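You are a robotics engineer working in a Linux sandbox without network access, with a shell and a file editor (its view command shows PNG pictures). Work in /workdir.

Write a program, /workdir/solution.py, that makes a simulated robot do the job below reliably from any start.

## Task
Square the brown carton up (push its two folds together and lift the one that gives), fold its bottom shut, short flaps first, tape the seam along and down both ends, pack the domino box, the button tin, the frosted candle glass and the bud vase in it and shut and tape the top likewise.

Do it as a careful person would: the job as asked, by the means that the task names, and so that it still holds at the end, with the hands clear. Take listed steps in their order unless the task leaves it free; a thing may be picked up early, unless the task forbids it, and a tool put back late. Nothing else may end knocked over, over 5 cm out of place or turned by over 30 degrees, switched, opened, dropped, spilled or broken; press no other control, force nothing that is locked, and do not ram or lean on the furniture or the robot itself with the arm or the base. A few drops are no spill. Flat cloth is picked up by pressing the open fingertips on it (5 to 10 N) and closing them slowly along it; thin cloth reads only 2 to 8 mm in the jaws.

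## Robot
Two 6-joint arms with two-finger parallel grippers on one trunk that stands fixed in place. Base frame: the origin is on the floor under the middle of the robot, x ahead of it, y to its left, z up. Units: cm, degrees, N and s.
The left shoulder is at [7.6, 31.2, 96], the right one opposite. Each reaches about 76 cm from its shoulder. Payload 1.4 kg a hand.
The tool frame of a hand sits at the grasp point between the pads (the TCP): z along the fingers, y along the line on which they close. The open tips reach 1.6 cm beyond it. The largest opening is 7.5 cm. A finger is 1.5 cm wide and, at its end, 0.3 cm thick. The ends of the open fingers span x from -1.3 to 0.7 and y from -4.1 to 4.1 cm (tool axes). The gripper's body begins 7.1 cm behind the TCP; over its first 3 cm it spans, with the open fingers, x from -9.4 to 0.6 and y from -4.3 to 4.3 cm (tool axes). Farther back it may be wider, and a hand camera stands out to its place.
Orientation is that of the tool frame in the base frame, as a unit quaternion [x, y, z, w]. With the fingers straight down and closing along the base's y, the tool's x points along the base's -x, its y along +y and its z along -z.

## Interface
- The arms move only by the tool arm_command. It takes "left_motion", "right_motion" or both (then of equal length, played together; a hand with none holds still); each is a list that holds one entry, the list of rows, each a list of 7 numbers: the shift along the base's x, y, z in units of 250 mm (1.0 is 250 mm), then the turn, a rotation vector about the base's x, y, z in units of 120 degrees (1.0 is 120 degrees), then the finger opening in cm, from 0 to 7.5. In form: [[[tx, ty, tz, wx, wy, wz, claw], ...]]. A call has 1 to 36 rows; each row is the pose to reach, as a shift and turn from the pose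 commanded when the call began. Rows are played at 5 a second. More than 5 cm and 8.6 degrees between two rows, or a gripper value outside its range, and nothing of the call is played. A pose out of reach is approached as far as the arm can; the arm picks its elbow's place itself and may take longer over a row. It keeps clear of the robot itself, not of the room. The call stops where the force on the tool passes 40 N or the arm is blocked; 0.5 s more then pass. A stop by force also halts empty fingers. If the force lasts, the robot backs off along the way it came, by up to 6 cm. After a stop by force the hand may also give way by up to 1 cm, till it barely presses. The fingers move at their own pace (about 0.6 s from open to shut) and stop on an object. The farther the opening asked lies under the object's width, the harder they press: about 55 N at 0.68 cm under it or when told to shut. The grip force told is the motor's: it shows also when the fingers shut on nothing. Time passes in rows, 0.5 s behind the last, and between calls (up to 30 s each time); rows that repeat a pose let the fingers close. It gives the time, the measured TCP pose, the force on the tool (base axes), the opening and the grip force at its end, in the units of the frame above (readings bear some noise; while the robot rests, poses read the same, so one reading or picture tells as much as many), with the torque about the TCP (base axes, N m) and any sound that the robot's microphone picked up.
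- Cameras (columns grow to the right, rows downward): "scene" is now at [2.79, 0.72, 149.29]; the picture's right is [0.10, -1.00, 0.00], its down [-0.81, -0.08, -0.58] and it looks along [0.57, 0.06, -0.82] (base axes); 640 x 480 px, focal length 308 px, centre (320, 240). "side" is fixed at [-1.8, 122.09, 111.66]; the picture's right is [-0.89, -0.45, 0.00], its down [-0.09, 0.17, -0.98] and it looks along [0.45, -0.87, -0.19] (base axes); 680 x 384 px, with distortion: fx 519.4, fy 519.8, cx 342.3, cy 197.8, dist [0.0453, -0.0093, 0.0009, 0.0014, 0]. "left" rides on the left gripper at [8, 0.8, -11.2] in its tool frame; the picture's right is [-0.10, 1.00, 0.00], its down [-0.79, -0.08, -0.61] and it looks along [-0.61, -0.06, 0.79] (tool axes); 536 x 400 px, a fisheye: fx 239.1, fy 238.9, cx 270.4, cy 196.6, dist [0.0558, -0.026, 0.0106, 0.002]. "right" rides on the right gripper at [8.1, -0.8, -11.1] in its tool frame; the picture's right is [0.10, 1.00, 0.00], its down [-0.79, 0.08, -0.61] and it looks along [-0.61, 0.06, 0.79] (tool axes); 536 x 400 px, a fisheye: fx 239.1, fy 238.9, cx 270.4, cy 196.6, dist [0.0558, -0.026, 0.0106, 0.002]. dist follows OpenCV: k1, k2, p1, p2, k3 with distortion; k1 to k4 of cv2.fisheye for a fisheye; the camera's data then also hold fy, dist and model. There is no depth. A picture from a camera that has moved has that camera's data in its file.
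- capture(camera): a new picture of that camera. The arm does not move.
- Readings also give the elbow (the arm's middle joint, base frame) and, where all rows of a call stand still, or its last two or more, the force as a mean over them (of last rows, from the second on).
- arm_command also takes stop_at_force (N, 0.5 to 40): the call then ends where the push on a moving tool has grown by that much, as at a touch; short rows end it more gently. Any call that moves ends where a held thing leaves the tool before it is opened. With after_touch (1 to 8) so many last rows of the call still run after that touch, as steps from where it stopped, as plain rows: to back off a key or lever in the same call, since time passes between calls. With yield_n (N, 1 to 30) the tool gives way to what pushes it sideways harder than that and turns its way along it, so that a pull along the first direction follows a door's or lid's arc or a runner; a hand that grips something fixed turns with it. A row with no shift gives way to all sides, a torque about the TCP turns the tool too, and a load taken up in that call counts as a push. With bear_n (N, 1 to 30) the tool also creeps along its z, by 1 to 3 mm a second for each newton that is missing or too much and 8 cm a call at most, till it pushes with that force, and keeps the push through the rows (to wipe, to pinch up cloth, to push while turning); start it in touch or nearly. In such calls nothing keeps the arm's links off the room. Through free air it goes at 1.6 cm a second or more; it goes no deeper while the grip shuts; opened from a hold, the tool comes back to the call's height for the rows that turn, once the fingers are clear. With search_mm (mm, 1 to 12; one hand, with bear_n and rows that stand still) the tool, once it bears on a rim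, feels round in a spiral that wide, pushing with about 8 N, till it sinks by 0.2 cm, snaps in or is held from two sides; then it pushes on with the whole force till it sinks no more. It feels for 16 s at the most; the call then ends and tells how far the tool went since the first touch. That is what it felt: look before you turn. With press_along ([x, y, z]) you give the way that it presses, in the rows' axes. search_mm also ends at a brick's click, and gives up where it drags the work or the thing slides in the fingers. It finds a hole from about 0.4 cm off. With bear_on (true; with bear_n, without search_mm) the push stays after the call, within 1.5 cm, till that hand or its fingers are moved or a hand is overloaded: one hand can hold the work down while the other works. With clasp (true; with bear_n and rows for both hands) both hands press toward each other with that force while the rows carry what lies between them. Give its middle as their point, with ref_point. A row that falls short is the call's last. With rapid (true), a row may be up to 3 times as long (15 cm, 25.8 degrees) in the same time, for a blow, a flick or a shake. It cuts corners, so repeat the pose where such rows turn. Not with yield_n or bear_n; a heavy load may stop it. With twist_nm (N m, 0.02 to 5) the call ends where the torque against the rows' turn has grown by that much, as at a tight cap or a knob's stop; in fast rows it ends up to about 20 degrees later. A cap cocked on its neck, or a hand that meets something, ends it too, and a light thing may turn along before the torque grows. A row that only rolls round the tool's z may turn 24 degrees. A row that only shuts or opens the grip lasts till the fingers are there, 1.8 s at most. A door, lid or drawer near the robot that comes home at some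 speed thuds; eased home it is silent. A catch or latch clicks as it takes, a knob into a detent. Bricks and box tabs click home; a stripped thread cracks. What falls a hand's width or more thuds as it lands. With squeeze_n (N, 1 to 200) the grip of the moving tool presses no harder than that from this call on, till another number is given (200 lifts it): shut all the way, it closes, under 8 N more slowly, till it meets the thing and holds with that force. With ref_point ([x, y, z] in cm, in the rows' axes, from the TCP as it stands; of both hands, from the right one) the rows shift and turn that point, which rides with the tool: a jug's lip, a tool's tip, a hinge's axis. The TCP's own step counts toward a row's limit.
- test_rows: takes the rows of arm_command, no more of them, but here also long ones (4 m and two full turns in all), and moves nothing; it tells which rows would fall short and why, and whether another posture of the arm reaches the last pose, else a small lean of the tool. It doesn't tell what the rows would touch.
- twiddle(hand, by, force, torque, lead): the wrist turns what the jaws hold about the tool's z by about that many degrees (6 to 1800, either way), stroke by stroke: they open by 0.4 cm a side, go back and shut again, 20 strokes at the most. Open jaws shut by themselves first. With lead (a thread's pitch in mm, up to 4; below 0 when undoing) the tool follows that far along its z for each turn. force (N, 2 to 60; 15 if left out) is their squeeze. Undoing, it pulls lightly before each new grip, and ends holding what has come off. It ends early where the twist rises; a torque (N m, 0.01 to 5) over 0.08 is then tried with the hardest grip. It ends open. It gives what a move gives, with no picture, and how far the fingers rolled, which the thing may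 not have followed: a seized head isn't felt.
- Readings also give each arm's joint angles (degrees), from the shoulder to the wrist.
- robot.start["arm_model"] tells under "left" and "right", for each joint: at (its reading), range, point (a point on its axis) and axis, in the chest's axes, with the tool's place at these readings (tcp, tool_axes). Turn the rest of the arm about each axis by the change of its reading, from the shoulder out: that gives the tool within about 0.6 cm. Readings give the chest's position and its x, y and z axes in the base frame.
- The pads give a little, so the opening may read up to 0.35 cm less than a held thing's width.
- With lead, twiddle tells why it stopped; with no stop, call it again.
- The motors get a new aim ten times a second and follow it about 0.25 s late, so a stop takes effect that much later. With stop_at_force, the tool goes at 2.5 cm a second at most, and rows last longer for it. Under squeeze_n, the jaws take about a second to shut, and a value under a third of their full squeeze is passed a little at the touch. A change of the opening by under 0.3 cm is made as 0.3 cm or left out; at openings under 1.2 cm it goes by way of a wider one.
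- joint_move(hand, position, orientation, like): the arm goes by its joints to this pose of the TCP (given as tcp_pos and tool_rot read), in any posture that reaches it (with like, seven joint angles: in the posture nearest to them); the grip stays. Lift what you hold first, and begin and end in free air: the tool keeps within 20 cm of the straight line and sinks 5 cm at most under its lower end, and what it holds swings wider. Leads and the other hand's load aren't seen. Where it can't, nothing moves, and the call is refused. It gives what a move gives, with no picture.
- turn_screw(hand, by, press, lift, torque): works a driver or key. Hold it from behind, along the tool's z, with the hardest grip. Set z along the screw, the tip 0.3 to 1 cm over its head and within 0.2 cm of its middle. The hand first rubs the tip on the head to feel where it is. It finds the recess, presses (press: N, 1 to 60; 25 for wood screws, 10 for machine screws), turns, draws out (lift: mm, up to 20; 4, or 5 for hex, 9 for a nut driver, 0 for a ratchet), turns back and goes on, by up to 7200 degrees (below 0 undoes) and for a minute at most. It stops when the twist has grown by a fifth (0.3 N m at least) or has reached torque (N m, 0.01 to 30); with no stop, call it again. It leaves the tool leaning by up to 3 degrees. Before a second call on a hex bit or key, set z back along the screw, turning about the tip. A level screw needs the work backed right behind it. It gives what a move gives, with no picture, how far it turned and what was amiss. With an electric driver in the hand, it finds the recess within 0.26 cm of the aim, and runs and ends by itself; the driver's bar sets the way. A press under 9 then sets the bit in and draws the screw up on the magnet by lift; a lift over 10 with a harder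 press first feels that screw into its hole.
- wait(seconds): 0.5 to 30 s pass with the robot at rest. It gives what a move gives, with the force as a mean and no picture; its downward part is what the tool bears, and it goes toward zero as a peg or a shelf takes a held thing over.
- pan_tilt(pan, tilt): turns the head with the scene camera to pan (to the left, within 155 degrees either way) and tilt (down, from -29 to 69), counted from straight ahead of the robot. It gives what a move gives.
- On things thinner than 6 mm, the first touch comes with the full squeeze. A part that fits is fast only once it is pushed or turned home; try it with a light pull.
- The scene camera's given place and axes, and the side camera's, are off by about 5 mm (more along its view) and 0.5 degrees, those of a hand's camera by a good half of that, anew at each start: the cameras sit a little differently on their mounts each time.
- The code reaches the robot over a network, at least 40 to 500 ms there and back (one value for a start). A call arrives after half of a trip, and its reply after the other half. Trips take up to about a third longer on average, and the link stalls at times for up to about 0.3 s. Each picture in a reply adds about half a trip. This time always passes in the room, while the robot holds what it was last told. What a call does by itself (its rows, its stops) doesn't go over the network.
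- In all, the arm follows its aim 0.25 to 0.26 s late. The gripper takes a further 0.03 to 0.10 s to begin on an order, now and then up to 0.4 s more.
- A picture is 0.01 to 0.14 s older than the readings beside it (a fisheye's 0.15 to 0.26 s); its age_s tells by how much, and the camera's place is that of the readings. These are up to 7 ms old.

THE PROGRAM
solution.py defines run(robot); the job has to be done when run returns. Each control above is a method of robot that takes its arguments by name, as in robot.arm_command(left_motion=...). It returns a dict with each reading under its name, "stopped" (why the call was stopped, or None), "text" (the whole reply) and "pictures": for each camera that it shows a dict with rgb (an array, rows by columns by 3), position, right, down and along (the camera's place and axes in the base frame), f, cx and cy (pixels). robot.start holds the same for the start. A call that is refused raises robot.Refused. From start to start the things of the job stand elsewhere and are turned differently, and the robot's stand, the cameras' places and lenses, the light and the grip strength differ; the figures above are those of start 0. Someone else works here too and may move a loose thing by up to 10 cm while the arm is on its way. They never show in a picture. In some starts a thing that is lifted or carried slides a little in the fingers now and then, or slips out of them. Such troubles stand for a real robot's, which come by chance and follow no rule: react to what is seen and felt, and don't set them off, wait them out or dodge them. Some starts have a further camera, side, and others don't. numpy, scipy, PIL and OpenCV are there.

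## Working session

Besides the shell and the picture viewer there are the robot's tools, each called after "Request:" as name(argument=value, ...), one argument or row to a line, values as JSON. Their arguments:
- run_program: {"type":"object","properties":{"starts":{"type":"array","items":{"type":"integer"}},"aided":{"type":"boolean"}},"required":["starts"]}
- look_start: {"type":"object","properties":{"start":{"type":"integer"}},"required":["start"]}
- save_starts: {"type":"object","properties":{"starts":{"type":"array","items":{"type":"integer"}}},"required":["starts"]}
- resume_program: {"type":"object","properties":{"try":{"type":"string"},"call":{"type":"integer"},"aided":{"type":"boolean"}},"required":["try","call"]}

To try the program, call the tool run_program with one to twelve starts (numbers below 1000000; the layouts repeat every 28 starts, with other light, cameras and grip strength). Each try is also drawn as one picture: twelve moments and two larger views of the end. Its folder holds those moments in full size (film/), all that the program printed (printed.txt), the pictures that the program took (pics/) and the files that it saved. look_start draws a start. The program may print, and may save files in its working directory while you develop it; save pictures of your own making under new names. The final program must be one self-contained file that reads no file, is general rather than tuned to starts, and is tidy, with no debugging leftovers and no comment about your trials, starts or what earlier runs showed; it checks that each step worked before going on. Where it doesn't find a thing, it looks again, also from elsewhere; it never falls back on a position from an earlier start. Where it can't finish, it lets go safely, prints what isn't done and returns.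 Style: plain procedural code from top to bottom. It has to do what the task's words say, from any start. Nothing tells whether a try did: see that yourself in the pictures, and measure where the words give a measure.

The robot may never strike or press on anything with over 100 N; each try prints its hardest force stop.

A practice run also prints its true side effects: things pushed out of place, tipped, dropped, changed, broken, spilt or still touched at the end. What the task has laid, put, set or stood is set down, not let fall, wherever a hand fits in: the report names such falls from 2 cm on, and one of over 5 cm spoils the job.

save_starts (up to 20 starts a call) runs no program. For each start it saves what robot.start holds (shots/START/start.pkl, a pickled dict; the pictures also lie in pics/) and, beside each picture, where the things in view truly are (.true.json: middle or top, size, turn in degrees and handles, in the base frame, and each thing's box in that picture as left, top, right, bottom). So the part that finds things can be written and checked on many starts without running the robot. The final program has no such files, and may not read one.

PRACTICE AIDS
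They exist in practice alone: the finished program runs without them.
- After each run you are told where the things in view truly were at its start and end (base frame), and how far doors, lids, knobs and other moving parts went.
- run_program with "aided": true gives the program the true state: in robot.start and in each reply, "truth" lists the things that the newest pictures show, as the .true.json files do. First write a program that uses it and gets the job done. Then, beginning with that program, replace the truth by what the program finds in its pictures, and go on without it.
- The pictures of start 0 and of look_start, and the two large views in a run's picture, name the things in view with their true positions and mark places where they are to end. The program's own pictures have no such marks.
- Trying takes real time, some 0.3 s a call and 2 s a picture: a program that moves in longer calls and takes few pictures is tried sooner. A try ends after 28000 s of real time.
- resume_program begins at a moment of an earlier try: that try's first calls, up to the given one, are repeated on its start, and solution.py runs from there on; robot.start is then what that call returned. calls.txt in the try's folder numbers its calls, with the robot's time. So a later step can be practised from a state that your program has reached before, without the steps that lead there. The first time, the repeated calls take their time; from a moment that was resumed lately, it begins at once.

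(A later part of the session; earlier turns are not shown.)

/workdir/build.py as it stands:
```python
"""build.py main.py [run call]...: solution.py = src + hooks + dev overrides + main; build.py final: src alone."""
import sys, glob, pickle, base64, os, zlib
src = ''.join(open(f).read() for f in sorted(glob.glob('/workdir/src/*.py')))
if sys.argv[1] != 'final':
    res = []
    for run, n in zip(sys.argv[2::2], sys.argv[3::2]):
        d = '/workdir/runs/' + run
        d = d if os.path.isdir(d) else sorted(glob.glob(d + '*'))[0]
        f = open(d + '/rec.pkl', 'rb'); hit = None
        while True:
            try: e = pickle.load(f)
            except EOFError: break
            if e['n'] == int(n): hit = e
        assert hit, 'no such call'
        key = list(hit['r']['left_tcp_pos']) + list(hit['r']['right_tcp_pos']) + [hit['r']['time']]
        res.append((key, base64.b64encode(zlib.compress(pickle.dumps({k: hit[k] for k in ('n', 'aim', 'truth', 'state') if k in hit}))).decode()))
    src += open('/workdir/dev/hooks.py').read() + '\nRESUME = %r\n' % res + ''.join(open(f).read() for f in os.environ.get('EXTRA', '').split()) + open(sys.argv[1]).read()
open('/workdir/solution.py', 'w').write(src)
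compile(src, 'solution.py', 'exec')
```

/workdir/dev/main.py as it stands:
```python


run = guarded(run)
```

```bash
cd /workdir && grep -v '^#' runs/128_start49/log.txt | grep -v -E '^ +wall' | cut -c1-190 | head -60
```

```text
MARK 19 pack bud vase 453 t=779
    see 6567/0.99 (1) [43.3 -4.5 79.1] turn 0.0 shear -2.0 flaps [2.0, -1.0, 2.0, 0.0] ERR [ 0.1  0.4 -0.1] 0.2 max 0.7
    look vase [-2.0, 0.6]; glass [-0.8, 0.8]; tall [0.3, 0.9] -2; short [0.4, 1.1] 0; gun [-0.7, 1.2] 1
pack hold []
plan bud vase None
draw bud vase None
    look vase [-1.7, 0.9]; glass [-0.8, 0.8]; tall [0.3, 0.9] -2; short [0.4, 1.2] 1; gun [-0.7, 1.2] 1
hand sees tape gun 7.1 [ 0.3 -1.   0. ] 0.0 [ 0.5 -0.9  0. ]
hand sees tape gun 6.9 [ 0.1 -1.2  0. ] 0.0 [ 0.6 -0.9  0. ]
width tape gun 21.8
    red tape gun c=[36.9, -42.5, 76.9] y=31.0 t=0
MARK 19 pack bud vase 472 t=800
    see 6570/0.99 (1) [43.2 -4.5 79.1] turn -0.2 shear -2.0 flaps [2.0, 0.0, 2.0, 0.0] ERR [ 0.1  0.4 -0.1] 0.0 max 0.7
    look vase [-1.9, 1.0]; glass [-0.8, 0.8]; tall [0.4, 0.9] -1; short [0.4, 1.1] 0; gun [-0.7, 1.3] 0
pack hold [(2.35, 'right', (50, 48, 0.4, 0, 0))]
hand sees bud vase 1.1 [ 0.3 -0.4  0. ] 0.0 [ 0.4 -0.3 -0.1]
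    look vase [-0.2, 0.4] -88; glass UNSEEN [-0.8, 0.8]; tall UNSEEN ?; short UNSEEN [0.4, 1.1] 0; gun UNSEEN [-0.7, 1.3] 0
IN 
Trouble: the bud vase is not where it was
MARK 19 pack bud vase 481 t=814
    see 6588/0.99 (1) [43.3 -4.5 79.1] turn 0.4 shear -2.0 flaps [2.0, 0.0, 2.0, 0.0] ERR [ 0.2  0.4 -0.1] 0.6 max 0.6
    look vase [-0.4, 0.9] -89; glass [-0.8, 0.8]; tall [0.3, 0.9] -2; short [0.4, 1.1] 1; gun [-0.5, 1.3] 0
pack hold [(np.float64(2.1056717678838766), 'right', (0, 35, 0.0, 0, 0))]
hand sees bud vase 8.2 [ 0.2 -0.4  0. ] -0.8 [ 0.1 -0.4  0.1]
hand sees bud vase 8.2 [ 0.2 -0.4  0. ] 0.8 [ 0.1 -0.4  0.1]
width bud vase 46.2
    bud vase c=[37.7, -31.0, 76.4] y=-88.0 t=90
    bud vase c=[44.2, 0.1, 95.6] y=7.0 t=92
    bud vase c=[46.3, 2.0, 81.2] y=4.0 t=91
    bud vase c=[46.7, 2.4, 77.2] y=9.0 t=92
    bud vase c=[46.5, 2.2, 77.0] y=7.0 t=92
MARK 19 pack bud vase 500 t=845
    see 6569/0.99 (1) [43.2 -4.2 79.1] turn -1.1 shear -2.0 flaps [2.0, -1.0, -1.0, 0.0] ERR [ 0.2  0.4 -0.1] 0.4 max 0.7
MARK 20 pack frosted candle glass 501 t=845
    see 6558/0.99 (1) [43.2 -4.2 79.1] turn 0.0 shear -2.0 flaps [0.0, 0.0, -1.0, 0.0] ERR [ 0.2  0.4 -0.1] 1.6 max 0.7
    look glass [-0.8, 0.8]; tall [0.3, 0.9] -2; short [0.4, 1.2] 0; gun [-0.5, 1.3] 0
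pack hold [(2.4, 'right', (50, 45, 0.0, 0, 0))]
hand sees frosted candle glass 6.9 [ 0.6 -0.1  0. ] 0.0 [ 0.4 -0.3  0.1]
hand sees frosted candle glass 7.1 [0.8 0.  0. ] 0.0 [ 0.6 -0.3  0.2]
width frosted candle glass 52.1
    frosted candle glass c=[67.3, -29.1, 77.2] y=60.0 t=0
    frosted candle glass c=[41.6, 1.6, 96.0] y=100.0 t=13
    frosted candle glass c=[40.3, 3.2, 82.5] y=100.0 t=12
    frosted candle glass c=[40.5, 3.3, 78.3] y=100.0 t=11
    frosted candle glass c=[40.1, 3.2, 77.9] y=104.0 t=0
MARK 20 pack frosted candle glass 520 t=877
    see 6510/0.99 (1) [43.2 -4.2 79.1] turn 0.0 shear -2.0 flaps [0.0, 0.0, -2.0, 0.0] ERR [ 0.2  0.4 -0.1] 1.4 max 0.7
Traceback (most recent call last):
  File "solution.py", line 2129, in run
    job(robot)
    ~~~^^^^^^^
  File "solution.py", line 1910, in run
    while work and insist(*work[0][1:]):
                   ~~~~~~^^^^^^^^^^^^^^
  File "solution.py", line 2109, in insist
    raise SystemError('stop')
SystemError: stop

END 521 t=877
```

```bash
cd /workdir && python build.py dev/main.py
```

```text
(no output)
```

Request:
run_program(
  starts=[56,114,59,60,63,64,65,68,69,70,53,66],
  aided=true,
)

```text
start 56: the program ran to its end; ended at 1122 s after 664 calls; force stops 0; side effects: none; picture: runs/129_start56/film.png
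truly, at the start (base frame, cm): brown carton middle [51.7, 3.0, 74.2], turned -109.0 degrees; domino box middle [59.1, 27.3, 75.7], turned 164.0 degrees; brown carton inside top [47.5, 4.4, 81.8], turned -109.0 degrees; button tin middle [66.0, 39.7, 75.7], turned -44.0 degrees; frosted candle glass middle [42.8, -30.8, 77.2], turned -21.0 degrees; bud vase middle [64.6, -17.7, 77.6], turned -165.0 degrees; short shaker middle [42.5, 35.0, 76.7], turned -101.0 degrees; red tape gun middle [54.9, -45.8, 76.9], turned 6.0 degrees; brown carton right bottom flap middle [37.7, -11.8, 74.4], turned to -0.0 degrees (shut 90.0, open 0.0); tall shaker middle [46.5, 21.0, 78.7], turned -81.0 degrees; brown carton right wall middle [45.8, -14.6, 74.4], turned to 2.0 degrees (shut 90.0, open 0.0); brown carton back bottom flap middle [38.5, -8.4, 75.1], turned to 0.0 degrees (shut 90.0, open 0.0); brown carton back wall middle [46.9, -11.2, 75.1], turned to 178.0 degrees (shut 90.0, open 0.0)
truly, at the end (base frame, cm): brown carton middle [43.5, -4.7, 79.2], turned 167.0 degrees; domino box middle [48.0, 6.4, 76.3], turned 166.0 degrees; brown carton inside top [45.3, 2.7, 74.8], turned 167.0 degrees; button tin middle [45.6, -0.4, 76.3], turned -6.0 degrees; frosted candle glass middle [37.2, 1.6, 77.9], turned 53.0 degrees; bud vase middle [37.8, 9.7, 78.3], turned -58.0 degrees; short shaker middle [42.5, 35.0, 76.7], turned -101.0 degrees; tall shaker middle [46.5, 21.0, 78.7], turned -81.0 degrees; red tape gun middle [54.6, -45.6, 76.9], turned 6.0 degrees; brown carton right top flap middle [38.0, 4.6, 83.9], turned to 90.0 degrees (shut 90.0, open 0.0); brown carton back top flap middle [45.9, 6.6, 84.3], turned to 90.3 degrees (shut 90.0, open 0.0); brown carton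 back wall middle [46.8, 10.3, 79.2], turned to 91.3 degrees (shut 90.0, open 0.0); brown carton right wall middle [34.3, 5.4, 79.2], turned to 88.7 degrees (shut 90.0, open 0.0)
truly, parts that move: brown carton right bottom flap turns from 90 (shut) to 0 (open) degrees: -0 at the start, -0 to 158 on the way, 89.7 at the end; brown carton right wall turns from 90 (shut) to 0 (open) degrees: 2 at the start, 2 to 127.1 on the way, 88.7 at the end; brown carton back bottom flap turns from 90 (shut) to 0 (open) degrees: 0 at the start, -12.9 to 90.3 on the way, 90 at the end; brown carton back wall turns from 90 (shut) to 0 (open) degrees: 178 at the start, 52.9 to 178 on the way, 91.3 at the end; brown carton left bottom flap turns from 90 (shut) to 0 (open) degrees: 0 at the start, 0 to 169 on the way, 89.7 at the end; brown carton front bottom flap turns from 90 (shut) to 0 (open) degrees: 0 at the start, -3 to 90.4 on the way, 90 at the end; brown carton left wall turns from 90 (shut) to 0 (open) degrees: 2 at the start, 2 to 127.1 on the way, 88.7 at the end; brown carton left top flap turns from 90 (shut) to 0 (open) degrees: 0 at the start, -5.7 to 137.2 on the way, 90 at the end
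prepare t=199: stopped in row 1 (left hand): the held thing left the tool; the comman
shut_short_flaps t=885: stopped in row 3 (right hand): the arm was blocked; the commanded pose

start 114: the program ran to its end; ended at 1177 s after 639 calls; force stops 0; side effects: none; picture: runs/129_start114/film.png
truly, at the start (base frame, cm): brown carton middle [45.9, 0.6, 74.2], turned -94.0 degrees; domino box middle [76.9, 38.0, 75.7], turned -177.0 degrees; brown carton inside top [41.4, 0.9, 81.8], turned -94.0 degrees; button tin middle [66.2, 24.9, 75.7], turned 152.0 degrees; frosted candle glass middle [71.4, -9.8, 77.2], turned 155.0 degrees; bud vase middle [73.3, -26.9, 77.6], turned -66.0 degrees; short shaker middle [42.5, 40.0, 76.7], turned -101.0 degrees; tall shaker middle [46.5, 26.0, 78.7], turned -81.0 degrees; red tape gun middle [54.9, -40.8, 76.9], turned 6.0 degrees; brown carton right bottom flap middle [36.0, -17.3, 74.4], turned to -0.0 degrees (shut 90.0, open 0.0); brown carton back bottom flap middle [35.9, -13.7, 75.1], turned to 0.0 degrees (shut 90.0, open 0.0); brown carton back wall middle [44.7, -14.4, 75.1], turned to 178.0 degrees (shut 90.0, open 0.0)
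truly, at the end (base frame, cm): brown carton middle [43.4, -5.8, 79.2], turned 167.0 degrees; domino box middle [47.7, 5.2, 76.3], turned 165.0 degrees; brown carton inside top [45.1, 1.7, 74.8], turned 167.0 degrees; button tin middle [45.2, -1.7, 76.3], turned 168.0 degrees; frosted candle glass middle [37.1, 0.4, 77.9], turned -69.0 degrees; bud vase middle [37.8, 8.0, 78.3], turned 114.0 degrees; short shaker middle [42.5, 40.0, 76.7], turned -101.0 degrees; tall shaker middle [46.5, 26.0, 78.7], turned -81.0 degrees; red tape gun middle [54.2, -40.7, 76.9], turned 7.0 degrees; brown carton right top flap middle [37.8, 3.5, 83.9], turned to 90.0 degrees (shut 90.0, open 0.0)
truly, parts that move: brown carton right bottom flap turns from 90 (shut) to 0 (open) degrees: -0 at the start, -0 to 161.4 on the way, 89.8 at the end; brown carton back bottom flap turns from 90 (shut) to 0 (open) degrees: 0 at the start, -8.1 to 90.3 on the way, 90 at the end; brown carton back wall turns from 90 (shut) to 0 (open) degrees: 178 at the start, 52.7 to 178 on the way, 91.4 at the end; brown carton left bottom flap turns from 90 (shut) to 0 (open) degrees: 0 at the start, 0 to 169.8 on the way, 89.7 at the end; brown carton left wall turns from 90 (shut) to 0 (open) degrees: 2 at the start, 2 to 127.3 on the way, 88.6 at the end; brown carton front bottom flap turns from 90 (shut) to 0 (open) degrees: 0 at the start, -5.2 to 90.4 on the way, 90 at the end; brown carton left top flap turns from 90 (shut) to 0 (open) degrees: 0 at the start, -5.6 to 137.5 on the way, 90 at the end; brown carton front top flap turns from 90 (shut) to 0 (open) degrees: 0 at the start, -5.5 to 90.3 on the way, 90.3 at the end

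start 59: the program ran to its end; ended at 1175 s after 654 calls; force stops 0; side effects: none; picture: runs/129_start59/film.png
truly, at the start (base frame, cm): brown carton middle [34.5, 5.5, 74.2], turned -90.0 degrees; domino box middle [55.8, 20.7, 75.7], turned -171.0 degrees; brown carton inside top [30.0, 5.5, 81.8], turned -90.0 degrees; button tin middle [54.7, 30.5, 75.7], turned 125.0 degrees; frosted candle glass middle [54.8, -4.5, 77.2], turned -79.0 degrees; bud vase middle [51.6, -26.7, 77.6], turned -38.0 degrees; red tape gun middle [39.9, -40.8, 76.9], turned 6.0 degrees; short shaker middle [27.5, 40.0, 76.7], turned -101.0 degrees; tall shaker middle [31.5, 26.0, 78.7], turned -81.0 degrees; brown carton right bottom flap middle [26.0, -13.0, 74.4], turned to -0.0 degrees (shut 90.0, open 0.0); brown carton right wall middle [34.5, -13.0, 74.4], turned to 2.0 degrees (shut 90.0, open 0.0); brown carton back bottom flap middle [25.6, -9.5, 75.1], turned to 0.0 degrees (shut 90.0, open 0.0); brown carton right top flap middle [43.0, -13.0, 74.4], turned to -0.0 degrees (shut 90.0, open 0.0); brown carton back wall middle [34.5, -9.5, 75.1], turned to 178.0 degrees (shut 90.0, open 0.0); brown carton back top flap middle [43.4, -9.5, 75.1], turned to 0.0 degrees (shut 90.0, open 0.0)
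truly, at the end (base frame, cm): brown carton middle [41.8, -5.3, 79.2], turned 169.0 degrees; domino box middle [46.2, 5.6, 76.3], turned 167.0 degrees; brown carton inside top [43.3, 2.2, 74.8], turned 169.0 degrees; button tin middle [43.6, -1.4, 76.3], turned 174.0 degrees; frosted candle glass middle [35.0, 0.7, 77.9], turned -89.0 degrees; bud vase middle [35.5, 8.3, 78.3], turned -8.0 degrees; short shaker middle [27.5, 40.0, 76.7], turned -101.0 degrees; red tape gun middle [40.2, -41.1, 76.9], turned 7.0 degrees; tall shaker middle [31.5, 26.0, 78.7], turned -81.0 degrees; brown carton back top flap middle [43.7, 6.1, 84.3], turned to 90.3 degrees (shut 90.0, open 0.0); brown carton back wall middle [44.4, 9.8, 79.2], turned to 91.4 degrees (shut 90.0, open 0.0); brown carton right top flap middle [35.9, 3.7, 83.9], turned to 90.0 degrees (shut 90.0, open 0.0)
truly, parts that move: brown carton right bottom flap turns from 90 (shut) to 0 (open) degrees: -0 at the start, -0 to 160.8 on the way, 89.8 at the end; brown carton right wall turns from 90 (shut) to 0 (open) degrees: 2 at the start, 2 to 88.7 on the way, 88.6 at the end; brown carton back bottom flap turns from 90 (shut) to 0 (open) degrees: 0 at the start, -7.5 to 90.4 on the way, 90 at the end; brown carton right top flap turns from 90 (shut) to 0 (open) degrees: -0 at the start, -2.5 to 113.1 on the way, 90 at the end; brown carton back wall turns from 90 (shut) to 0 (open) degrees: 178 at the start, 51.6 to 178 on the way, 91.4 at the end; brown carton back top flap turns from 90 (shut) to 0 (open) degrees: 0 at the start, -0.8 to 90.3 on the way, 90.3 at the end; brown carton left wall turns from 90 (shut) to 0 (open) degrees: 2 at the start, 2 to 128.4 on the way, 88.6 at the end; brown carton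 left top flap turns from 90 (shut) to 0 (open) degrees: 0 at the start, -5.6 to 138.4 on the way, 90 at the end

start 60: the program ran to its end; ended at 1254 s after 741 calls; force stops 0; side effects: none; picture: runs/129_start60/film.png
truly, at the start (base frame, cm): brown carton middle [30.2, -5.4, 74.2], turned -66.0 degrees; domino box middle [64.3, 27.1, 75.7], turned 155.0 degrees; brown carton inside top [26.2, -7.2, 81.8], turned -66.0 degrees; button tin middle [54.3, 15.8, 75.7], turned -42.0 degrees; frosted candle glass middle [53.7, -10.8, 77.2], turned -112.0 degrees; bud vase middle [56.2, -21.0, 77.6], turned 88.0 degrees; short shaker middle [27.5, 40.0, 76.7], turned -101.0 degrees; brown carton back wall middle [36.4, -19.1, 75.1], turned to 178.0 degrees (shut 90.0, open 0.0); brown carton back bottom flap middle [28.3, -22.7, 75.1], turned to 0.0 degrees (shut 90.0, open 0.0); brown carton front bottom flap middle [22.1, -9.0, 74.2], turned to 0.0 degrees (shut 90.0, open 0.0); brown carton left wall middle [28.8, -2.2, 74.8], turned to 2.0 degrees (shut 90.0, open 0.0); brown carton left bottom flap middle [21.0, -5.7, 74.8], turned to 0.0 degrees (shut 90.0, open 0.0); brown carton back top flap middle [44.5, -15.4, 75.1], turned to 0.0 degrees (shut 90.0, open 0.0); tall shaker middle [31.5, 26.0, 78.7], turned -81.0 degrees; brown carton front top flap middle [38.3, -1.8, 74.2], turned to 0.0 degrees (shut 90.0, open 0.0); brown carton right top flap middle [45.6, -18.8, 74.4], turned to -0.0 degrees (shut 90.0, open 0.0)
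truly, at the end (base frame, cm): brown carton middle [40.9, -5.8, 79.2], turned 167.0 degrees; domino box middle [45.5, 5.4, 76.3], turned 168.0 degrees; brown carton inside top [42.7, 1.6, 74.8], turned 167.0 degrees; button tin middle [42.7, -1.8, 76.3], turned -12.0 degrees; frosted candle glass middle [34.6, 0.6, 77.9], turned -39.0 degrees; bud vase middle [35.9, 8.3, 78.3], turned -180.0 degrees; short shaker middle [27.5, 40.0, 76.7], turned -101.0 degrees; tall shaker middle [31.5, 26.0, 78.7], turned -81.0 degrees; red tape gun middle [40.2, -40.8, 76.9], turned 5.0 degrees; brown carton back top flap middle [43.2, 5.5, 84.3], turned to 90.3 degrees (shut 90.0, open 0.0); brown carton back wall middle [44.1, 9.2, 79.2], turned to 91.3 degrees (shut 90.0, open 0.0); brown carton right top flap middle [35.4, 3.4, 83.9], turned to 90.0 degrees (shut 90.0, open 0.0)
truly, parts that move: brown carton back wall turns from 90 (shut) to 0 (open) degrees: 178 at the start, 55.7 to 178 on the way, 91.3 at the end; brown carton back bottom flap turns from 90 (shut) to 0 (open) degrees: 0 at the start, -5.8 to 90.4 on the way, 90 at the end; brown carton front bottom flap turns from 90 (shut) to 0 (open) degrees: 0 at the start, -5.9 to 90.3 on the way, 90 at the end; brown carton left wall turns from 90 (shut) to 0 (open) degrees: 2 at the start, 2 to 124.3 on the way, 88.7 at the end; brown carton left bottom flap turns from 90 (shut) to 0 (open) degrees: 0 at the start, 0 to 168.2 on the way, 89.7 at the end; brown carton back top flap turns from 90 (shut) to 0 (open) degrees: 0 at the start, -1.1 to 90.3 on the way, 90.3 at the end; brown carton front top flap turns from 90 (shut) to 0 (open) degrees: 0 at the start, -8.8 to 90.3 on the way, 90.3 at the end; brown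 carton right top flap turns from 90 (shut) to 0 (open) degrees: -0 at the start, -0 to 110.5 on the way, 90 at the end
seal t=572: the tape does not stick to the far end

start 63: the program ran to its end; ended at 1502 s after 717 calls; force stops 0; side effects: none; picture: runs/129_start63/film.png
truly, at the start (base frame, cm): brown carton middle [48.5, -1.9, 74.2], turned -95.0 degrees; domino box middle [53.7, 20.5, 75.7], turned -93.0 degrees; brown carton inside top [44.1, -1.5, 81.8], turned -95.0 degrees; button tin middle [70.5, 0.8, 75.7], turned 29.0 degrees; frosted candle glass middle [43.0, -36.8, 77.2], turned 110.0 degrees; bud vase middle [72.8, -19.4, 77.6], turned -68.0 degrees; brown carton back bottom flap middle [38.4, -16.1, 75.1], turned to 0.0 degrees (shut 90.0, open 0.0); brown carton right bottom flap middle [38.5, -19.6, 74.4], turned to -0.0 degrees (shut 90.0, open 0.0); tall shaker middle [46.5, 16.0, 78.7], turned -81.0 degrees; brown carton left bottom flap middle [40.3, 2.3, 74.8], turned to 0.0 degrees (shut 90.0, open 0.0); brown carton back wall middle [47.3, -16.8, 75.1], turned to 178.0 degrees (shut 90.0, open 0.0); brown carton front bottom flap middle [39.6, -1.2, 74.2], turned to 0.0 degrees (shut 90.0, open 0.0); short shaker middle [42.5, 30.0, 76.7], turned -101.0 degrees; brown carton left wall middle [48.8, 1.6, 74.8], turned to 2.0 degrees (shut 90.0, open 0.0); brown carton back top flap middle [56.1, -17.5, 75.1], turned to 0.0 degrees (shut 90.0, open 0.0); brown carton left top flap middle [57.2, 0.9, 74.8], turned to 0.0 degrees (shut 90.0, open 0.0)
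truly, at the end (base frame, cm): brown carton middle [46.3, -10.5, 79.2], turned 168.0 degrees; domino box middle [50.3, 0.6, 76.3], turned -9.0 degrees; brown carton inside top [47.9, -3.0, 74.8], turned 168.0 degrees; button tin middle [49.0, -6.3, 76.3], turned -12.0 degrees; frosted candle glass middle [40.0, -4.6, 77.9], turned -153.0 degrees; bud vase middle [40.4, 3.7, 78.3], turned 19.0 degrees; short shaker middle [42.5, 30.0, 76.7], turned -101.0 degrees; red tape gun middle [54.3, -50.7, 76.9], turned 7.0 degrees; tall shaker middle [46.1, 16.4, 78.7], turned -85.0 degrees; brown carton front top flap middle [47.1, -6.8, 84.3], turned to 90.3 degrees (shut 90.0, open 0.0)
truly, parts that move: brown carton back bottom flap turns from 90 (shut) to 0 (open) degrees: 0 at the start, -9 to 90.4 on the way, 90 at the end; brown carton right bottom flap turns from 90 (shut) to 0 (open) degrees: -0 at the start, -0 to 161.3 on the way, 89.7 at the end; brown carton left bottom flap turns from 90 (shut) to 0 (open) degrees: 0 at the start, 0 to 168 on the way, 89.7 at the end; brown carton back wall turns from 90 (shut) to 0 (open) degrees: 178 at the start, 52.4 to 178 on the way, 91.5 at the end; brown carton front bottom flap turns from 90 (shut) to 0 (open) degrees: 0 at the start, -5.6 to 90.3 on the way, 90 at the end; brown carton left wall turns from 90 (shut) to 0 (open) degrees: 2 at the start, 2 to 127.6 on the way, 88.5 at the end; brown carton back top flap turns from 90 (shut) to 0 (open) degrees: 0 at the start, -1.3 to 90.3 on the way, 90.3 at the end; brown carton left top flap turns from 90 (shut) to 0 (open) degrees: 0 at the start, -5.6 to 137.9 on the way, 90 at the end
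pack t=902: the button tin was missed
pack t=931: the button tin was missed

start 64: the program ran to its end; ended at 1241 s after 679 calls; force stops 0; side effects: none; picture: runs/129_start64/film.png
truly, at the start (base frame, cm): brown carton middle [45.1, -1.6, 74.2], turned -64.0 degrees; domino box middle [53.4, 36.6, 75.7], turned 164.0 degrees; brown carton inside top [41.1, -3.6, 81.8], turned -64.0 degrees; button tin middle [70.7, 3.8, 75.7], turned 74.0 degrees; frosted candle glass middle [65.8, -30.7, 77.2], turned 18.0 degrees; bud vase middle [69.1, -7.2, 77.6], turned 29.0 degrees; brown carton front bottom flap middle [37.1, -5.5, 74.2], turned to 0.0 degrees (shut 90.0, open 0.0); brown carton left bottom flap middle [35.9, -2.2, 74.8], turned to 0.0 degrees (shut 90.0, open 0.0); tall shaker middle [46.5, 21.0, 78.7], turned -81.0 degrees; brown carton back bottom flap middle [43.7, -19.0, 75.1], turned to 0.0 degrees (shut 90.0, open 0.0); brown carton left wall middle [43.6, 1.6, 74.8], turned to 2.0 degrees (shut 90.0, open 0.0); brown carton back wall middle [51.7, -15.1, 75.1], turned to 178.0 degrees (shut 90.0, open 0.0); brown carton left top flap middle [51.2, 5.3, 74.8], turned to 0.0 degrees (shut 90.0, open 0.0); short shaker middle [42.5, 35.0, 76.7], turned -101.0 degrees; brown carton front top flap middle [53.1, 2.3, 74.2], turned to 0.0 degrees (shut 90.0, open 0.0); brown carton back top flap middle [59.7, -11.2, 75.1], turned to 0.0 degrees (shut 90.0, open 0.0)
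truly, at the end (base frame, cm): brown carton middle [44.1, -5.8, 79.2], turned 169.0 degrees; domino box middle [48.1, 4.6, 76.3], turned 164.0 degrees; brown carton inside top [45.6, 1.7, 74.8], turned 169.0 degrees; button tin middle [45.5, -1.9, 77.1], turned 178.0 degrees; frosted candle glass middle [37.2, 0.2, 77.9], turned 171.0 degrees; bud vase middle [37.9, 7.4, 78.3], turned 123.0 degrees; short shaker middle [42.5, 35.0, 76.7], turned -101.0 degrees; tall shaker middle [46.5, 21.0, 78.7], turned -81.0 degrees; red tape gun middle [54.4, -45.7, 76.9], turned 6.0 degrees
truly, parts that move: brown carton front bottom flap turns from 90 (shut) to 0 (open) degrees: 0 at the start, -6.1 to 90.3 on the way, 90 at the end; brown carton left bottom flap turns from 90 (shut) to 0 (open) degrees: 0 at the start, 0 to 170.2 on the way, 89.7 at the end; brown carton back bottom flap turns from 90 (shut) to 0 (open) degrees: 0 at the start, -6.7 to 90.3 on the way, 90 at the end; brown carton left wall turns from 90 (shut) to 0 (open) degrees: 2 at the start, 2 to 126.3 on the way, 88.7 at the end; brown carton back wall turns from 90 (shut) to 0 (open) degrees: 178 at the start, 53.7 to 178 on the way, 91.3 at the end; brown carton left top flap turns from 90 (shut) to 0 (open) degrees: 0 at the start, -5.6 to 119.8 on the way, 90 at the end; brown carton front top flap turns from 90 (shut) to 0 (open) degrees: 0 at the start, -8.4 to 90.3 on the way, 90.3 at the end; brown carton back top flap turns from 90 (shut) to 0 (open) degrees: 0 at the start, -1.4 to 90.3 on the way, 90.3 at the end
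prepare t=278: the button tin is not where it was

start 65: the program ran to its end; ended at 1271 s after 651 calls; force stops 0; side effects: none; picture: runs/129_start65/film.png
truly, at the start (base frame, cm): brown carton middle [43.9, 5.3, 74.2], turned -82.0 degrees; domino box middle [63.1, 34.8, 75.7], turned -136.0 degrees; brown carton inside top [39.5, 4.7, 81.8], turned -82.0 degrees; button tin middle [67.3, 9.0, 75.7], turned 12.0 degrees; frosted candle glass middle [65.8, -6.9, 77.2], turned 120.0 degrees; bud vase middle [49.0, -24.7, 77.6], turned -51.0 degrees; tall shaker middle [41.5, 26.0, 78.7], turned -81.0 degrees; brown carton left bottom flap middle [35.0, 7.6, 74.8], turned to 0.0 degrees (shut 90.0, open 0.0); brown carton front bottom flap middle [35.1, 4.1, 74.2], turned to 0.0 degrees (shut 90.0, open 0.0); brown carton left wall middle [43.4, 8.8, 74.8], turned to 2.0 degrees (shut 90.0, open 0.0); red tape gun middle [49.9, -40.8, 76.9], turned 6.0 degrees; brown carton left top flap middle [51.8, 9.9, 74.8], turned to 0.0 degrees (shut 90.0, open 0.0); short shaker middle [37.5, 40.0, 76.7], turned -101.0 degrees; brown carton front top flap middle [52.7, 6.5, 74.2], turned to 0.0 degrees (shut 90.0, open 0.0); brown carton back bottom flap middle [37.1, -10.8, 75.1], turned to 0.0 degrees (shut 90.0, open 0.0); brown carton back wall middle [45.9, -9.6, 75.1], turned to 178.0 degrees (shut 90.0, open 0.0)
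truly, at the end (base frame, cm): brown carton middle [41.7, -4.0, 79.2], turned 167.0 degrees; domino box middle [46.0, 7.5, 76.3], turned 169.0 degrees; brown carton inside top [43.4, 3.5, 74.8], turned 167.0 degrees; button tin middle [43.7, 0.5, 76.3], turned -14.0 degrees; frosted candle glass middle [35.9, 2.7, 77.9], turned -117.0 degrees; bud vase middle [35.9, 10.4, 78.3], turned 28.0 degrees; short shaker middle [37.5, 40.0, 76.7], turned -101.0 degrees; tall shaker middle [41.5, 26.0, 78.7], turned -81.0 degrees; red tape gun middle [49.7, -40.5, 76.9], turned 6.0 degrees; brown carton back top flap middle [43.9, 7.3, 84.3], turned to 90.3 degrees (shut 90.0, open 0.0); brown carton right top flap middle [36.1, 5.2, 83.9], turned to 90.0 degrees (shut 90.0, open 0.0); brown carton back wall middle [44.8, 11.1, 79.2], turned to 91.3 degrees (shut 90.0, open 0.0); brown carton right wall middle [32.3, 6.0, 79.2], turned to 88.7 degrees (shut 90.0, open 0.0)
truly, parts that move: brown carton left bottom flap turns from 90 (shut) to 0 (open) degrees: 0 at the start, 0 to 169.8 on the way, 89.7 at the end; brown carton front bottom flap turns from 90 (shut) to 0 (open) degrees: 0 at the start, -7.2 to 90.3 on the way, 90 at the end; brown carton left wall turns from 90 (shut) to 0 (open) degrees: 2 at the start, 2 to 128.1 on the way, 88.7 at the end; brown carton left top flap turns from 90 (shut) to 0 (open) degrees: 0 at the start, -5.6 to 137.9 on the way, 90 at the end; brown carton front top flap turns from 90 (shut) to 0 (open) degrees: 0 at the start, -17.5 to 90.3 on the way, 90.3 at the end; brown carton back bottom flap turns from 90 (shut) to 0 (open) degrees: 0 at the start, -4.9 to 90.4 on the way, 90 at the end; brown carton back wall turns from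 90 (shut) to 0 (open) degrees: 178 at the start, 51.9 to 178 on the way, 91.3 at the end; brown carton right bottom flap turns from 90 (shut) to 0 (open) degrees: -0 at the start, -0 to 160.8 on the way, 89.7 at the end
shut_short_flaps t=1007: stopped in row 3 (right hand): the arm was blocked; the commanded pose

start 68: the program ran to its end; ended at 1184 s after 649 calls; force stops 0; side effects: none; picture: runs/129_start68/film.png
truly, at the start (base frame, cm): brown carton middle [47.5, -5.3, 74.2], turned -76.0 degrees; domino box middle [63.3, 32.9, 75.7], turned -40.0 degrees; brown carton inside top [43.2, -6.4, 81.8], turned -76.0 degrees; button tin middle [60.3, 17.9, 75.7], turned -137.0 degrees; frosted candle glass middle [71.1, -24.0, 77.2], turned -95.0 degrees; bud vase middle [70.8, -14.0, 77.6], turned -142.0 degrees; short shaker middle [42.5, 35.0, 76.7], turned -101.0 degrees; brown carton front bottom flap middle [38.9, -7.5, 74.2], turned to 0.0 degrees (shut 90.0, open 0.0); brown carton left bottom flap middle [38.4, -4.0, 74.8], turned to 0.0 degrees (shut 90.0, open 0.0); brown carton back bottom flap middle [42.7, -22.0, 75.1], turned to 0.0 degrees (shut 90.0, open 0.0); brown carton left wall middle [46.7, -1.9, 74.8], turned to 2.0 degrees (shut 90.0, open 0.0); brown carton back wall middle [51.3, -19.8, 75.1], turned to 178.0 degrees (shut 90.0, open 0.0); tall shaker middle [46.5, 21.0, 78.7], turned -81.0 degrees; brown carton left top flap middle [54.9, 0.2, 74.8], turned to 0.0 degrees (shut 90.0, open 0.0); brown carton front top flap middle [56.2, -3.1, 74.2], turned to 0.0 degrees (shut 90.0, open 0.0); brown carton back top flap middle [59.9, -17.6, 75.1], turned to 0.0 degrees (shut 90.0, open 0.0)
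truly, at the end (base frame, cm): brown carton middle [43.7, -6.2, 79.2], turned 167.0 degrees; domino box middle [48.1, 4.5, 76.3], turned -13.0 degrees; brown carton inside top [45.4, 1.3, 74.8], turned 167.0 degrees; button tin middle [46.0, -1.9, 76.3], turned 167.0 degrees; frosted candle glass middle [37.2, 0.4, 77.9], turned 62.0 degrees; bud vase middle [38.0, 8.2, 78.3], turned 40.0 degrees; short shaker middle [42.5, 35.0, 76.7], turned -101.0 degrees; tall shaker middle [46.5, 21.0, 78.7], turned -81.0 degrees; red tape gun middle [53.7, -45.3, 76.9], turned 7.0 degrees
truly, parts that move: brown carton front bottom flap turns from 90 (shut) to 0 (open) degrees: 0 at the start, -5.5 to 90.3 on the way, 90 at the end; brown carton left bottom flap turns from 90 (shut) to 0 (open) degrees: 0 at the start, 0 to 170.6 on the way, 89.7 at the end; brown carton back bottom flap turns from 90 (shut) to 0 (open) degrees: 0 at the start, -8.5 to 90.3 on the way, 90 at the end; brown carton left wall turns from 90 (shut) to 0 (open) degrees: 2 at the start, 2 to 128.1 on the way, 88.7 at the end; brown carton back wall turns from 90 (shut) to 0 (open) degrees: 178 at the start, 51.9 to 178 on the way, 91.3 at the end; brown carton left top flap turns from 90 (shut) to 0 (open) degrees: 0 at the start, -5.7 to 138.1 on the way, 90 at the end; brown carton front top flap turns from 90 (shut) to 0 (open) degrees: 0 at the start, -17.3 to 90.3 on the way, 90.3 at the end; brown carton back top flap turns from 90 (shut) to 0 (open) degrees: 0 at the start, -1.1 to 90.3 on the way, 90.3 at the end

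start 69: the program ran to its end; ended at 1275 s after 632 calls; force stops 0; side effects: none; picture: runs/129_start69/film.png
truly, at the start (base frame, cm): brown carton middle [49.2, -6.9, 74.2], turned -101.0 degrees; domino box middle [63.2, 26.3, 75.7], turned -28.0 degrees; brown carton inside top [44.8, -6.1, 81.8], turned -101.0 degrees; button tin middle [68.8, 7.1, 75.7], turned -26.0 degrees; frosted candle glass middle [69.7, -9.1, 77.2], turned -125.0 degrees; bud vase middle [68.3, -19.2, 77.6], turned 23.0 degrees; brown carton back bottom flap middle [37.7, -20.0, 75.1], turned to 0.0 degrees (shut 90.0, open 0.0); brown carton back wall middle [46.4, -21.6, 75.1], turned to 178.0 degrees (shut 90.0, open 0.0); tall shaker middle [46.5, 21.0, 78.7], turned -81.0 degrees; brown carton left bottom flap middle [41.5, -1.9, 74.8], turned to 0.0 degrees (shut 90.0, open 0.0); brown carton front bottom flap middle [40.5, -5.2, 74.2], turned to 0.0 degrees (shut 90.0, open 0.0); brown carton back top flap middle [55.1, -23.3, 75.1], turned to 0.0 degrees (shut 90.0, open 0.0); brown carton left wall middle [49.9, -3.5, 74.8], turned to 2.0 degrees (shut 90.0, open 0.0); short shaker middle [42.5, 35.0, 76.7], turned -101.0 degrees; brown carton front top flap middle [57.9, -8.6, 74.2], turned to 0.0 degrees (shut 90.0, open 0.0); brown carton left top flap middle [58.2, -5.0, 74.8], turned to 0.0 degrees (shut 90.0, open 0.0)
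truly, at the end (base frame, cm): brown carton middle [43.6, -7.1, 79.2], turned 167.0 degrees; domino box middle [47.8, 4.2, 76.3], turned -12.0 degrees; brown carton inside top [45.3, 0.4, 74.8], turned 167.0 degrees; button tin middle [45.4, -2.9, 76.3], turned -7.0 degrees; frosted candle glass middle [37.3, -0.4, 77.9], turned 19.0 degrees; bud vase middle [37.6, 7.2, 78.3], turned 142.0 degrees; short shaker middle [42.5, 35.0, 76.7], turned -101.0 degrees; tall shaker middle [46.5, 21.0, 78.7], turned -81.0 degrees; red tape gun middle [53.5, -45.6, 76.9], turned 7.0 degrees
truly, parts that move: brown carton back bottom flap turns from 90 (shut) to 0 (open) degrees: 0 at the start, -6.6 to 90.4 on the way, 90 at the end; brown carton back wall turns from 90 (shut) to 0 (open) degrees: 178 at the start, 52.9 to 178 on the way, 91.6 at the end; brown carton left bottom flap turns from 90 (shut) to 0 (open) degrees: 0 at the start, 0 to 170.1 on the way, 89.7 at the end; brown carton front bottom flap turns from 90 (shut) to 0 (open) degrees: 0 at the start, -4.9 to 90.5 on the way, 90 at the end; brown carton back top flap turns from 90 (shut) to 0 (open) degrees: 0 at the start, -1.4 to 90.3 on the way, 90.3 at the end; brown carton left wall turns from 90 (shut) to 0 (open) degrees: 2 at the start, 2 to 127.1 on the way, 88.4 at the end; brown carton front top flap turns from 90 (shut) to 0 (open) degrees: 0 at the start, -10 to 90.3 on the way, 90.3 at the end; brown carton left top flap turns from 90 (shut) to 0 (open) degrees: 0 at the start, -5.6 to 138.7 on the way, 90 at the end

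start 70: the program ran to its end; ended at 1407 s after 681 calls; force stops 0; side effects: none; picture: runs/129_start70/film.png
truly, at the start (base frame, cm): brown carton middle [45.3, -4.1, 74.2], turned 10.0 degrees; domino box middle [54.1, 39.3, 75.7], turned 99.0 degrees; brown carton inside top [46.1, -8.4, 81.8], turned 10.0 degrees; button tin middle [53.9, 19.6, 75.7], turned -8.0 degrees; frosted candle glass middle [59.5, -23.2, 77.2], turned 123.0 degrees; bud vase middle [44.8, -22.7, 77.6], turned 128.0 degrees; short shaker middle [37.5, 40.0, 76.7], turned -101.0 degrees; tall shaker middle [41.5, 26.0, 78.7], turned -81.0 degrees; red tape gun middle [49.9, -40.8, 76.9], turned 6.0 degrees; brown carton left bottom flap middle [43.3, -13.0, 74.8], turned to 0.0 degrees (shut 90.0, open 0.0)
truly, at the end (base frame, cm): brown carton middle [41.6, -5.0, 79.2], turned 170.0 degrees; domino box middle [45.4, 5.7, 76.3], turned 167.0 degrees; brown carton inside top [42.9, 2.6, 74.8], turned 170.0 degrees; button tin middle [44.2, -1.2, 76.3], turned -6.0 degrees; frosted candle glass middle [34.8, 0.8, 77.9], turned -132.0 degrees; bud vase middle [35.1, 8.2, 78.3], turned 131.0 degrees; short shaker middle [37.5, 40.0, 76.7], turned -101.0 degrees; tall shaker middle [41.5, 26.0, 78.7], turned -81.0 degrees; red tape gun middle [49.9, -40.9, 76.9], turned 6.0 degrees; brown carton back top flap middle [43.2, 6.4, 84.3], turned to 90.3 degrees (shut 90.0, open 0.0); brown carton back wall middle [43.9, 10.2, 79.2], turned to 91.4 degrees (shut 90.0, open 0.0); brown carton right top flap middle [35.5, 3.9, 83.9], turned to 90.0 degrees (shut 90.0, open 0.0)
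truly, parts that move: brown carton left bottom flap turns from 90 (shut) to 0 (open) degrees: 0 at the start, 0 to 170.5 on the way, 89.7 at the end; brown carton left top flap turns from 90 (shut) to 0 (open) degrees: 0 at the start, -5.6 to 137.4 on the way, 90 at the end; brown carton front top flap turns from 90 (shut) to 0 (open) degrees: 0 at the start, -6.7 to 90.3 on the way, 90.3 at the end; brown carton back top flap turns from 90 (shut) to 0 (open) degrees: 0 at the start, -1 to 90.3 on the way, 90.3 at the end; brown carton right top flap turns from 90 (shut) to 0 (open) degrees: -0 at the start, -2.6 to 112.4 on the way, 90 at the end; brown carton left wall turns from 90 (shut) to 0 (open) degrees: 2 at the start, 2 to 128.4 on the way, 88.6 at the end; brown carton back wall turns from 90 (shut) to 0 (open) degrees: 178 at the start, 51.6 to 178 on the way, 91.4 at the end; brown carton front bottom flap turns from 90 (shut) to 0 (open) degrees: 0 at the start, -6.7 to 90.4 on the way, 90 at the end

start 53: the program ran to its end; ended at 1330 s after 652 calls; force stops 0; side effects: none; picture: runs/129_start53/film.png
truly, at the start (base frame, cm): brown carton middle [50.1, -3.2, 74.2], turned -80.0 degrees; domino box middle [65.6, 23.6, 75.7], turned 105.0 degrees; brown carton inside top [45.7, -4.0, 81.8], turned -80.0 degrees; button tin middle [52.6, 40.2, 75.7], turned 147.0 degrees; frosted candle glass middle [63.8, -30.5, 77.2], turned -110.0 degrees; bud vase middle [41.0, -33.1, 77.6], turned 114.0 degrees; short shaker middle [42.5, 35.0, 76.7], turned -101.0 degrees; brown carton front bottom flap middle [41.3, -4.7, 74.2], turned to 0.0 degrees (shut 90.0, open 0.0); brown carton left bottom flap middle [41.1,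 -1.2, 74.8], turned to 0.0 degrees (shut 90.0, open 0.0); brown carton back bottom flap middle [43.9, -19.5, 75.1], turned to 0.0 degrees (shut 90.0, open 0.0); tall shaker middle [46.5, 21.0, 78.7], turned -81.0 degrees; brown carton left wall middle [49.5, 0.3, 74.8], turned to 2.0 degrees (shut 90.0, open 0.0); brown carton back wall middle [52.6, -18.0, 75.1], turned to 178.0 degrees (shut 90.0, open 0.0); brown carton left top flap middle [57.8, 1.7, 74.8], turned to 0.0 degrees (shut 90.0, open 0.0); brown carton front top flap middle [58.8, -1.7, 74.2], turned to 0.0 degrees (shut 90.0, open 0.0)
truly, at the end (base frame, cm): brown carton middle [43.8, -5.4, 79.2], turned 168.0 degrees; domino box middle [47.7, 5.4, 76.3], turned 168.0 degrees; brown carton inside top [45.3, 2.1, 74.8], turned 168.0 degrees; button tin middle [46.1, -1.5, 76.3], turned 170.0 degrees; frosted candle glass middle [36.9, 0.9, 77.9], turned 102.0 degrees; bud vase middle [37.5, 8.1, 78.3], turned 108.0 degrees; short shaker middle [42.5, 35.0, 76.7], turned -101.0 degrees; tall shaker middle [46.5, 21.0, 78.7], turned -81.0 degrees; red tape gun middle [54.7, -46.1, 76.9], turned 8.0 degrees; brown carton right top flap middle [38.0, 3.7, 83.9], turned to 90.0 degrees (shut 90.0, open 0.0); brown carton back top flap middle [45.8, 6.0, 84.3], turned to 90.3 degrees (shut 90.0, open 0.0)
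truly, parts that move: brown carton front bottom flap turns from 90 (shut) to 0 (open) degrees: 0 at the start, -5.6 to 90.4 on the way, 90 at the end; brown carton left bottom flap turns from 90 (shut) to 0 (open) degrees: 0 at the start, 0 to 169.2 on the way, 89.7 at the end; brown carton back bottom flap turns from 90 (shut) to 0 (open) degrees: 0 at the start, -8.5 to 90.4 on the way, 90 at the end; brown carton left wall turns from 90 (shut) to 0 (open) degrees: 2 at the start, 2 to 126.5 on the way, 88.6 at the end; brown carton back wall turns from 90 (shut) to 0 (open) degrees: 178 at the start, 53.5 to 178 on the way, 91.4 at the end; brown carton left top flap turns from 90 (shut) to 0 (open) degrees: 0 at the start, -5.5 to 137.5 on the way, 90 at the end; brown carton front top flap turns from 90 (shut) to 0 (open) degrees: 0 at the start, -19.7 to 90.3 on the way, 90.3 at the end; brown carton back top flap turns from 90 (shut) to 0 (open) degrees: 0 at the start, -0.3 to 90.3 on the way, 90.3 at the end

start 66: the program ran to its end; ended at 1187 s after 685 calls; force stops 0; side effects: none; picture: runs/129_start66/film.png
truly, at the start (base frame, cm): brown carton middle [50.0, -5.0, 74.2], turned -105.0 degrees; domino box middle [69.4, 21.9, 75.7], turned 158.0 degrees; brown carton inside top [45.7, -3.9, 81.8], turned -105.0 degrees; button tin middle [70.5, 1.9, 75.7], turned -127.0 degrees; frosted candle glass middle [61.6, -31.9, 77.2], turned -142.0 degrees; bud vase middle [71.4, -8.1, 77.6], turned 104.0 degrees; brown carton back bottom flap middle [37.6, -17.3, 75.1], turned to 0.0 degrees (shut 90.0, open 0.0); brown carton right bottom flap middle [37.1, -20.7, 74.4], turned to -0.0 degrees (shut 90.0, open 0.0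); tall shaker middle [46.5, 21.0, 78.7], turned -81.0 degrees; brown carton front bottom flap middle [41.5, -2.8, 74.2], turned to 0.0 degrees (shut 90.0, open 0.0); brown carton left bottom flap middle [42.7, 0.5, 74.8], turned to 0.0 degrees (shut 90.0, open 0.0); brown carton back wall middle [46.2, -19.5, 75.1], turned to 178.0 degrees (shut 90.0, open 0.0); brown carton left wall middle [50.9, -1.6, 74.8], turned to 2.0 degrees (shut 90.0, open 0.0); short shaker middle [42.5, 35.0, 76.7], turned -101.0 degrees; brown carton back top flap middle [54.8, -21.8, 75.1], turned to 0.0 degrees (shut 90.0, open 0.0); brown carton front top flap middle [58.6, -7.3, 74.2], turned to 0.0 degrees (shut 90.0, open 0.0)
truly, at the end (base frame, cm): brown carton middle [43.5, -6.4, 79.2], turned 169.0 degrees; domino box middle [48.2, 4.1, 76.4], turned 166.0 degrees; brown carton inside top [45.0, 1.2, 74.8], turned 169.0 degrees; button tin middle [45.0, -2.2, 76.3], turned -9.0 degrees; frosted candle glass middle [36.9, -0.4, 77.9], turned -12.0 degrees; bud vase middle [37.9, 7.8, 78.3], turned -134.0 degrees; short shaker middle [42.5, 35.0, 76.7], turned -101.0 degrees; tall shaker middle [46.5, 21.0, 78.7], turned -81.0 degrees; red tape gun middle [54.1, -45.7, 76.9], turned 7.0 degrees
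truly, parts that move: brown carton back bottom flap turns from 90 (shut) to 0 (open) degrees: 0 at the start, -8.4 to 90.3 on the way, 90 at the end; brown carton right bottom flap turns from 90 (shut) to 0 (open) degrees: -0 at the start, -0 to 161.4 on the way, 89.7 at the end; brown carton front bottom flap turns from 90 (shut) to 0 (open) degrees: 0 at the start, -5.8 to 90.3 on the way, 90 at the end; brown carton left bottom flap turns from 90 (shut) to 0 (open) degrees: 0 at the start, 0 to 170.6 on the way, 89.7 at the end; brown carton back wall turns from 90 (shut) to 0 (open) degrees: 178 at the start, 53.1 to 178 on the way, 91.3 at the end; brown carton left wall turns from 90 (shut) to 0 (open) degrees: 2 at the start, 2 to 126.9 on the way, 88.7 at the end; brown carton back top flap turns from 90 (shut) to 0 (open) degrees: 0 at the start, -1.4 to 90.3 on the way, 90.3 at the end; brown carton front top flap turns from 90 (shut) to 0 (open) degrees: 0 at the start, -13.6 to 90.3 on the way, 90.3 at the end
```

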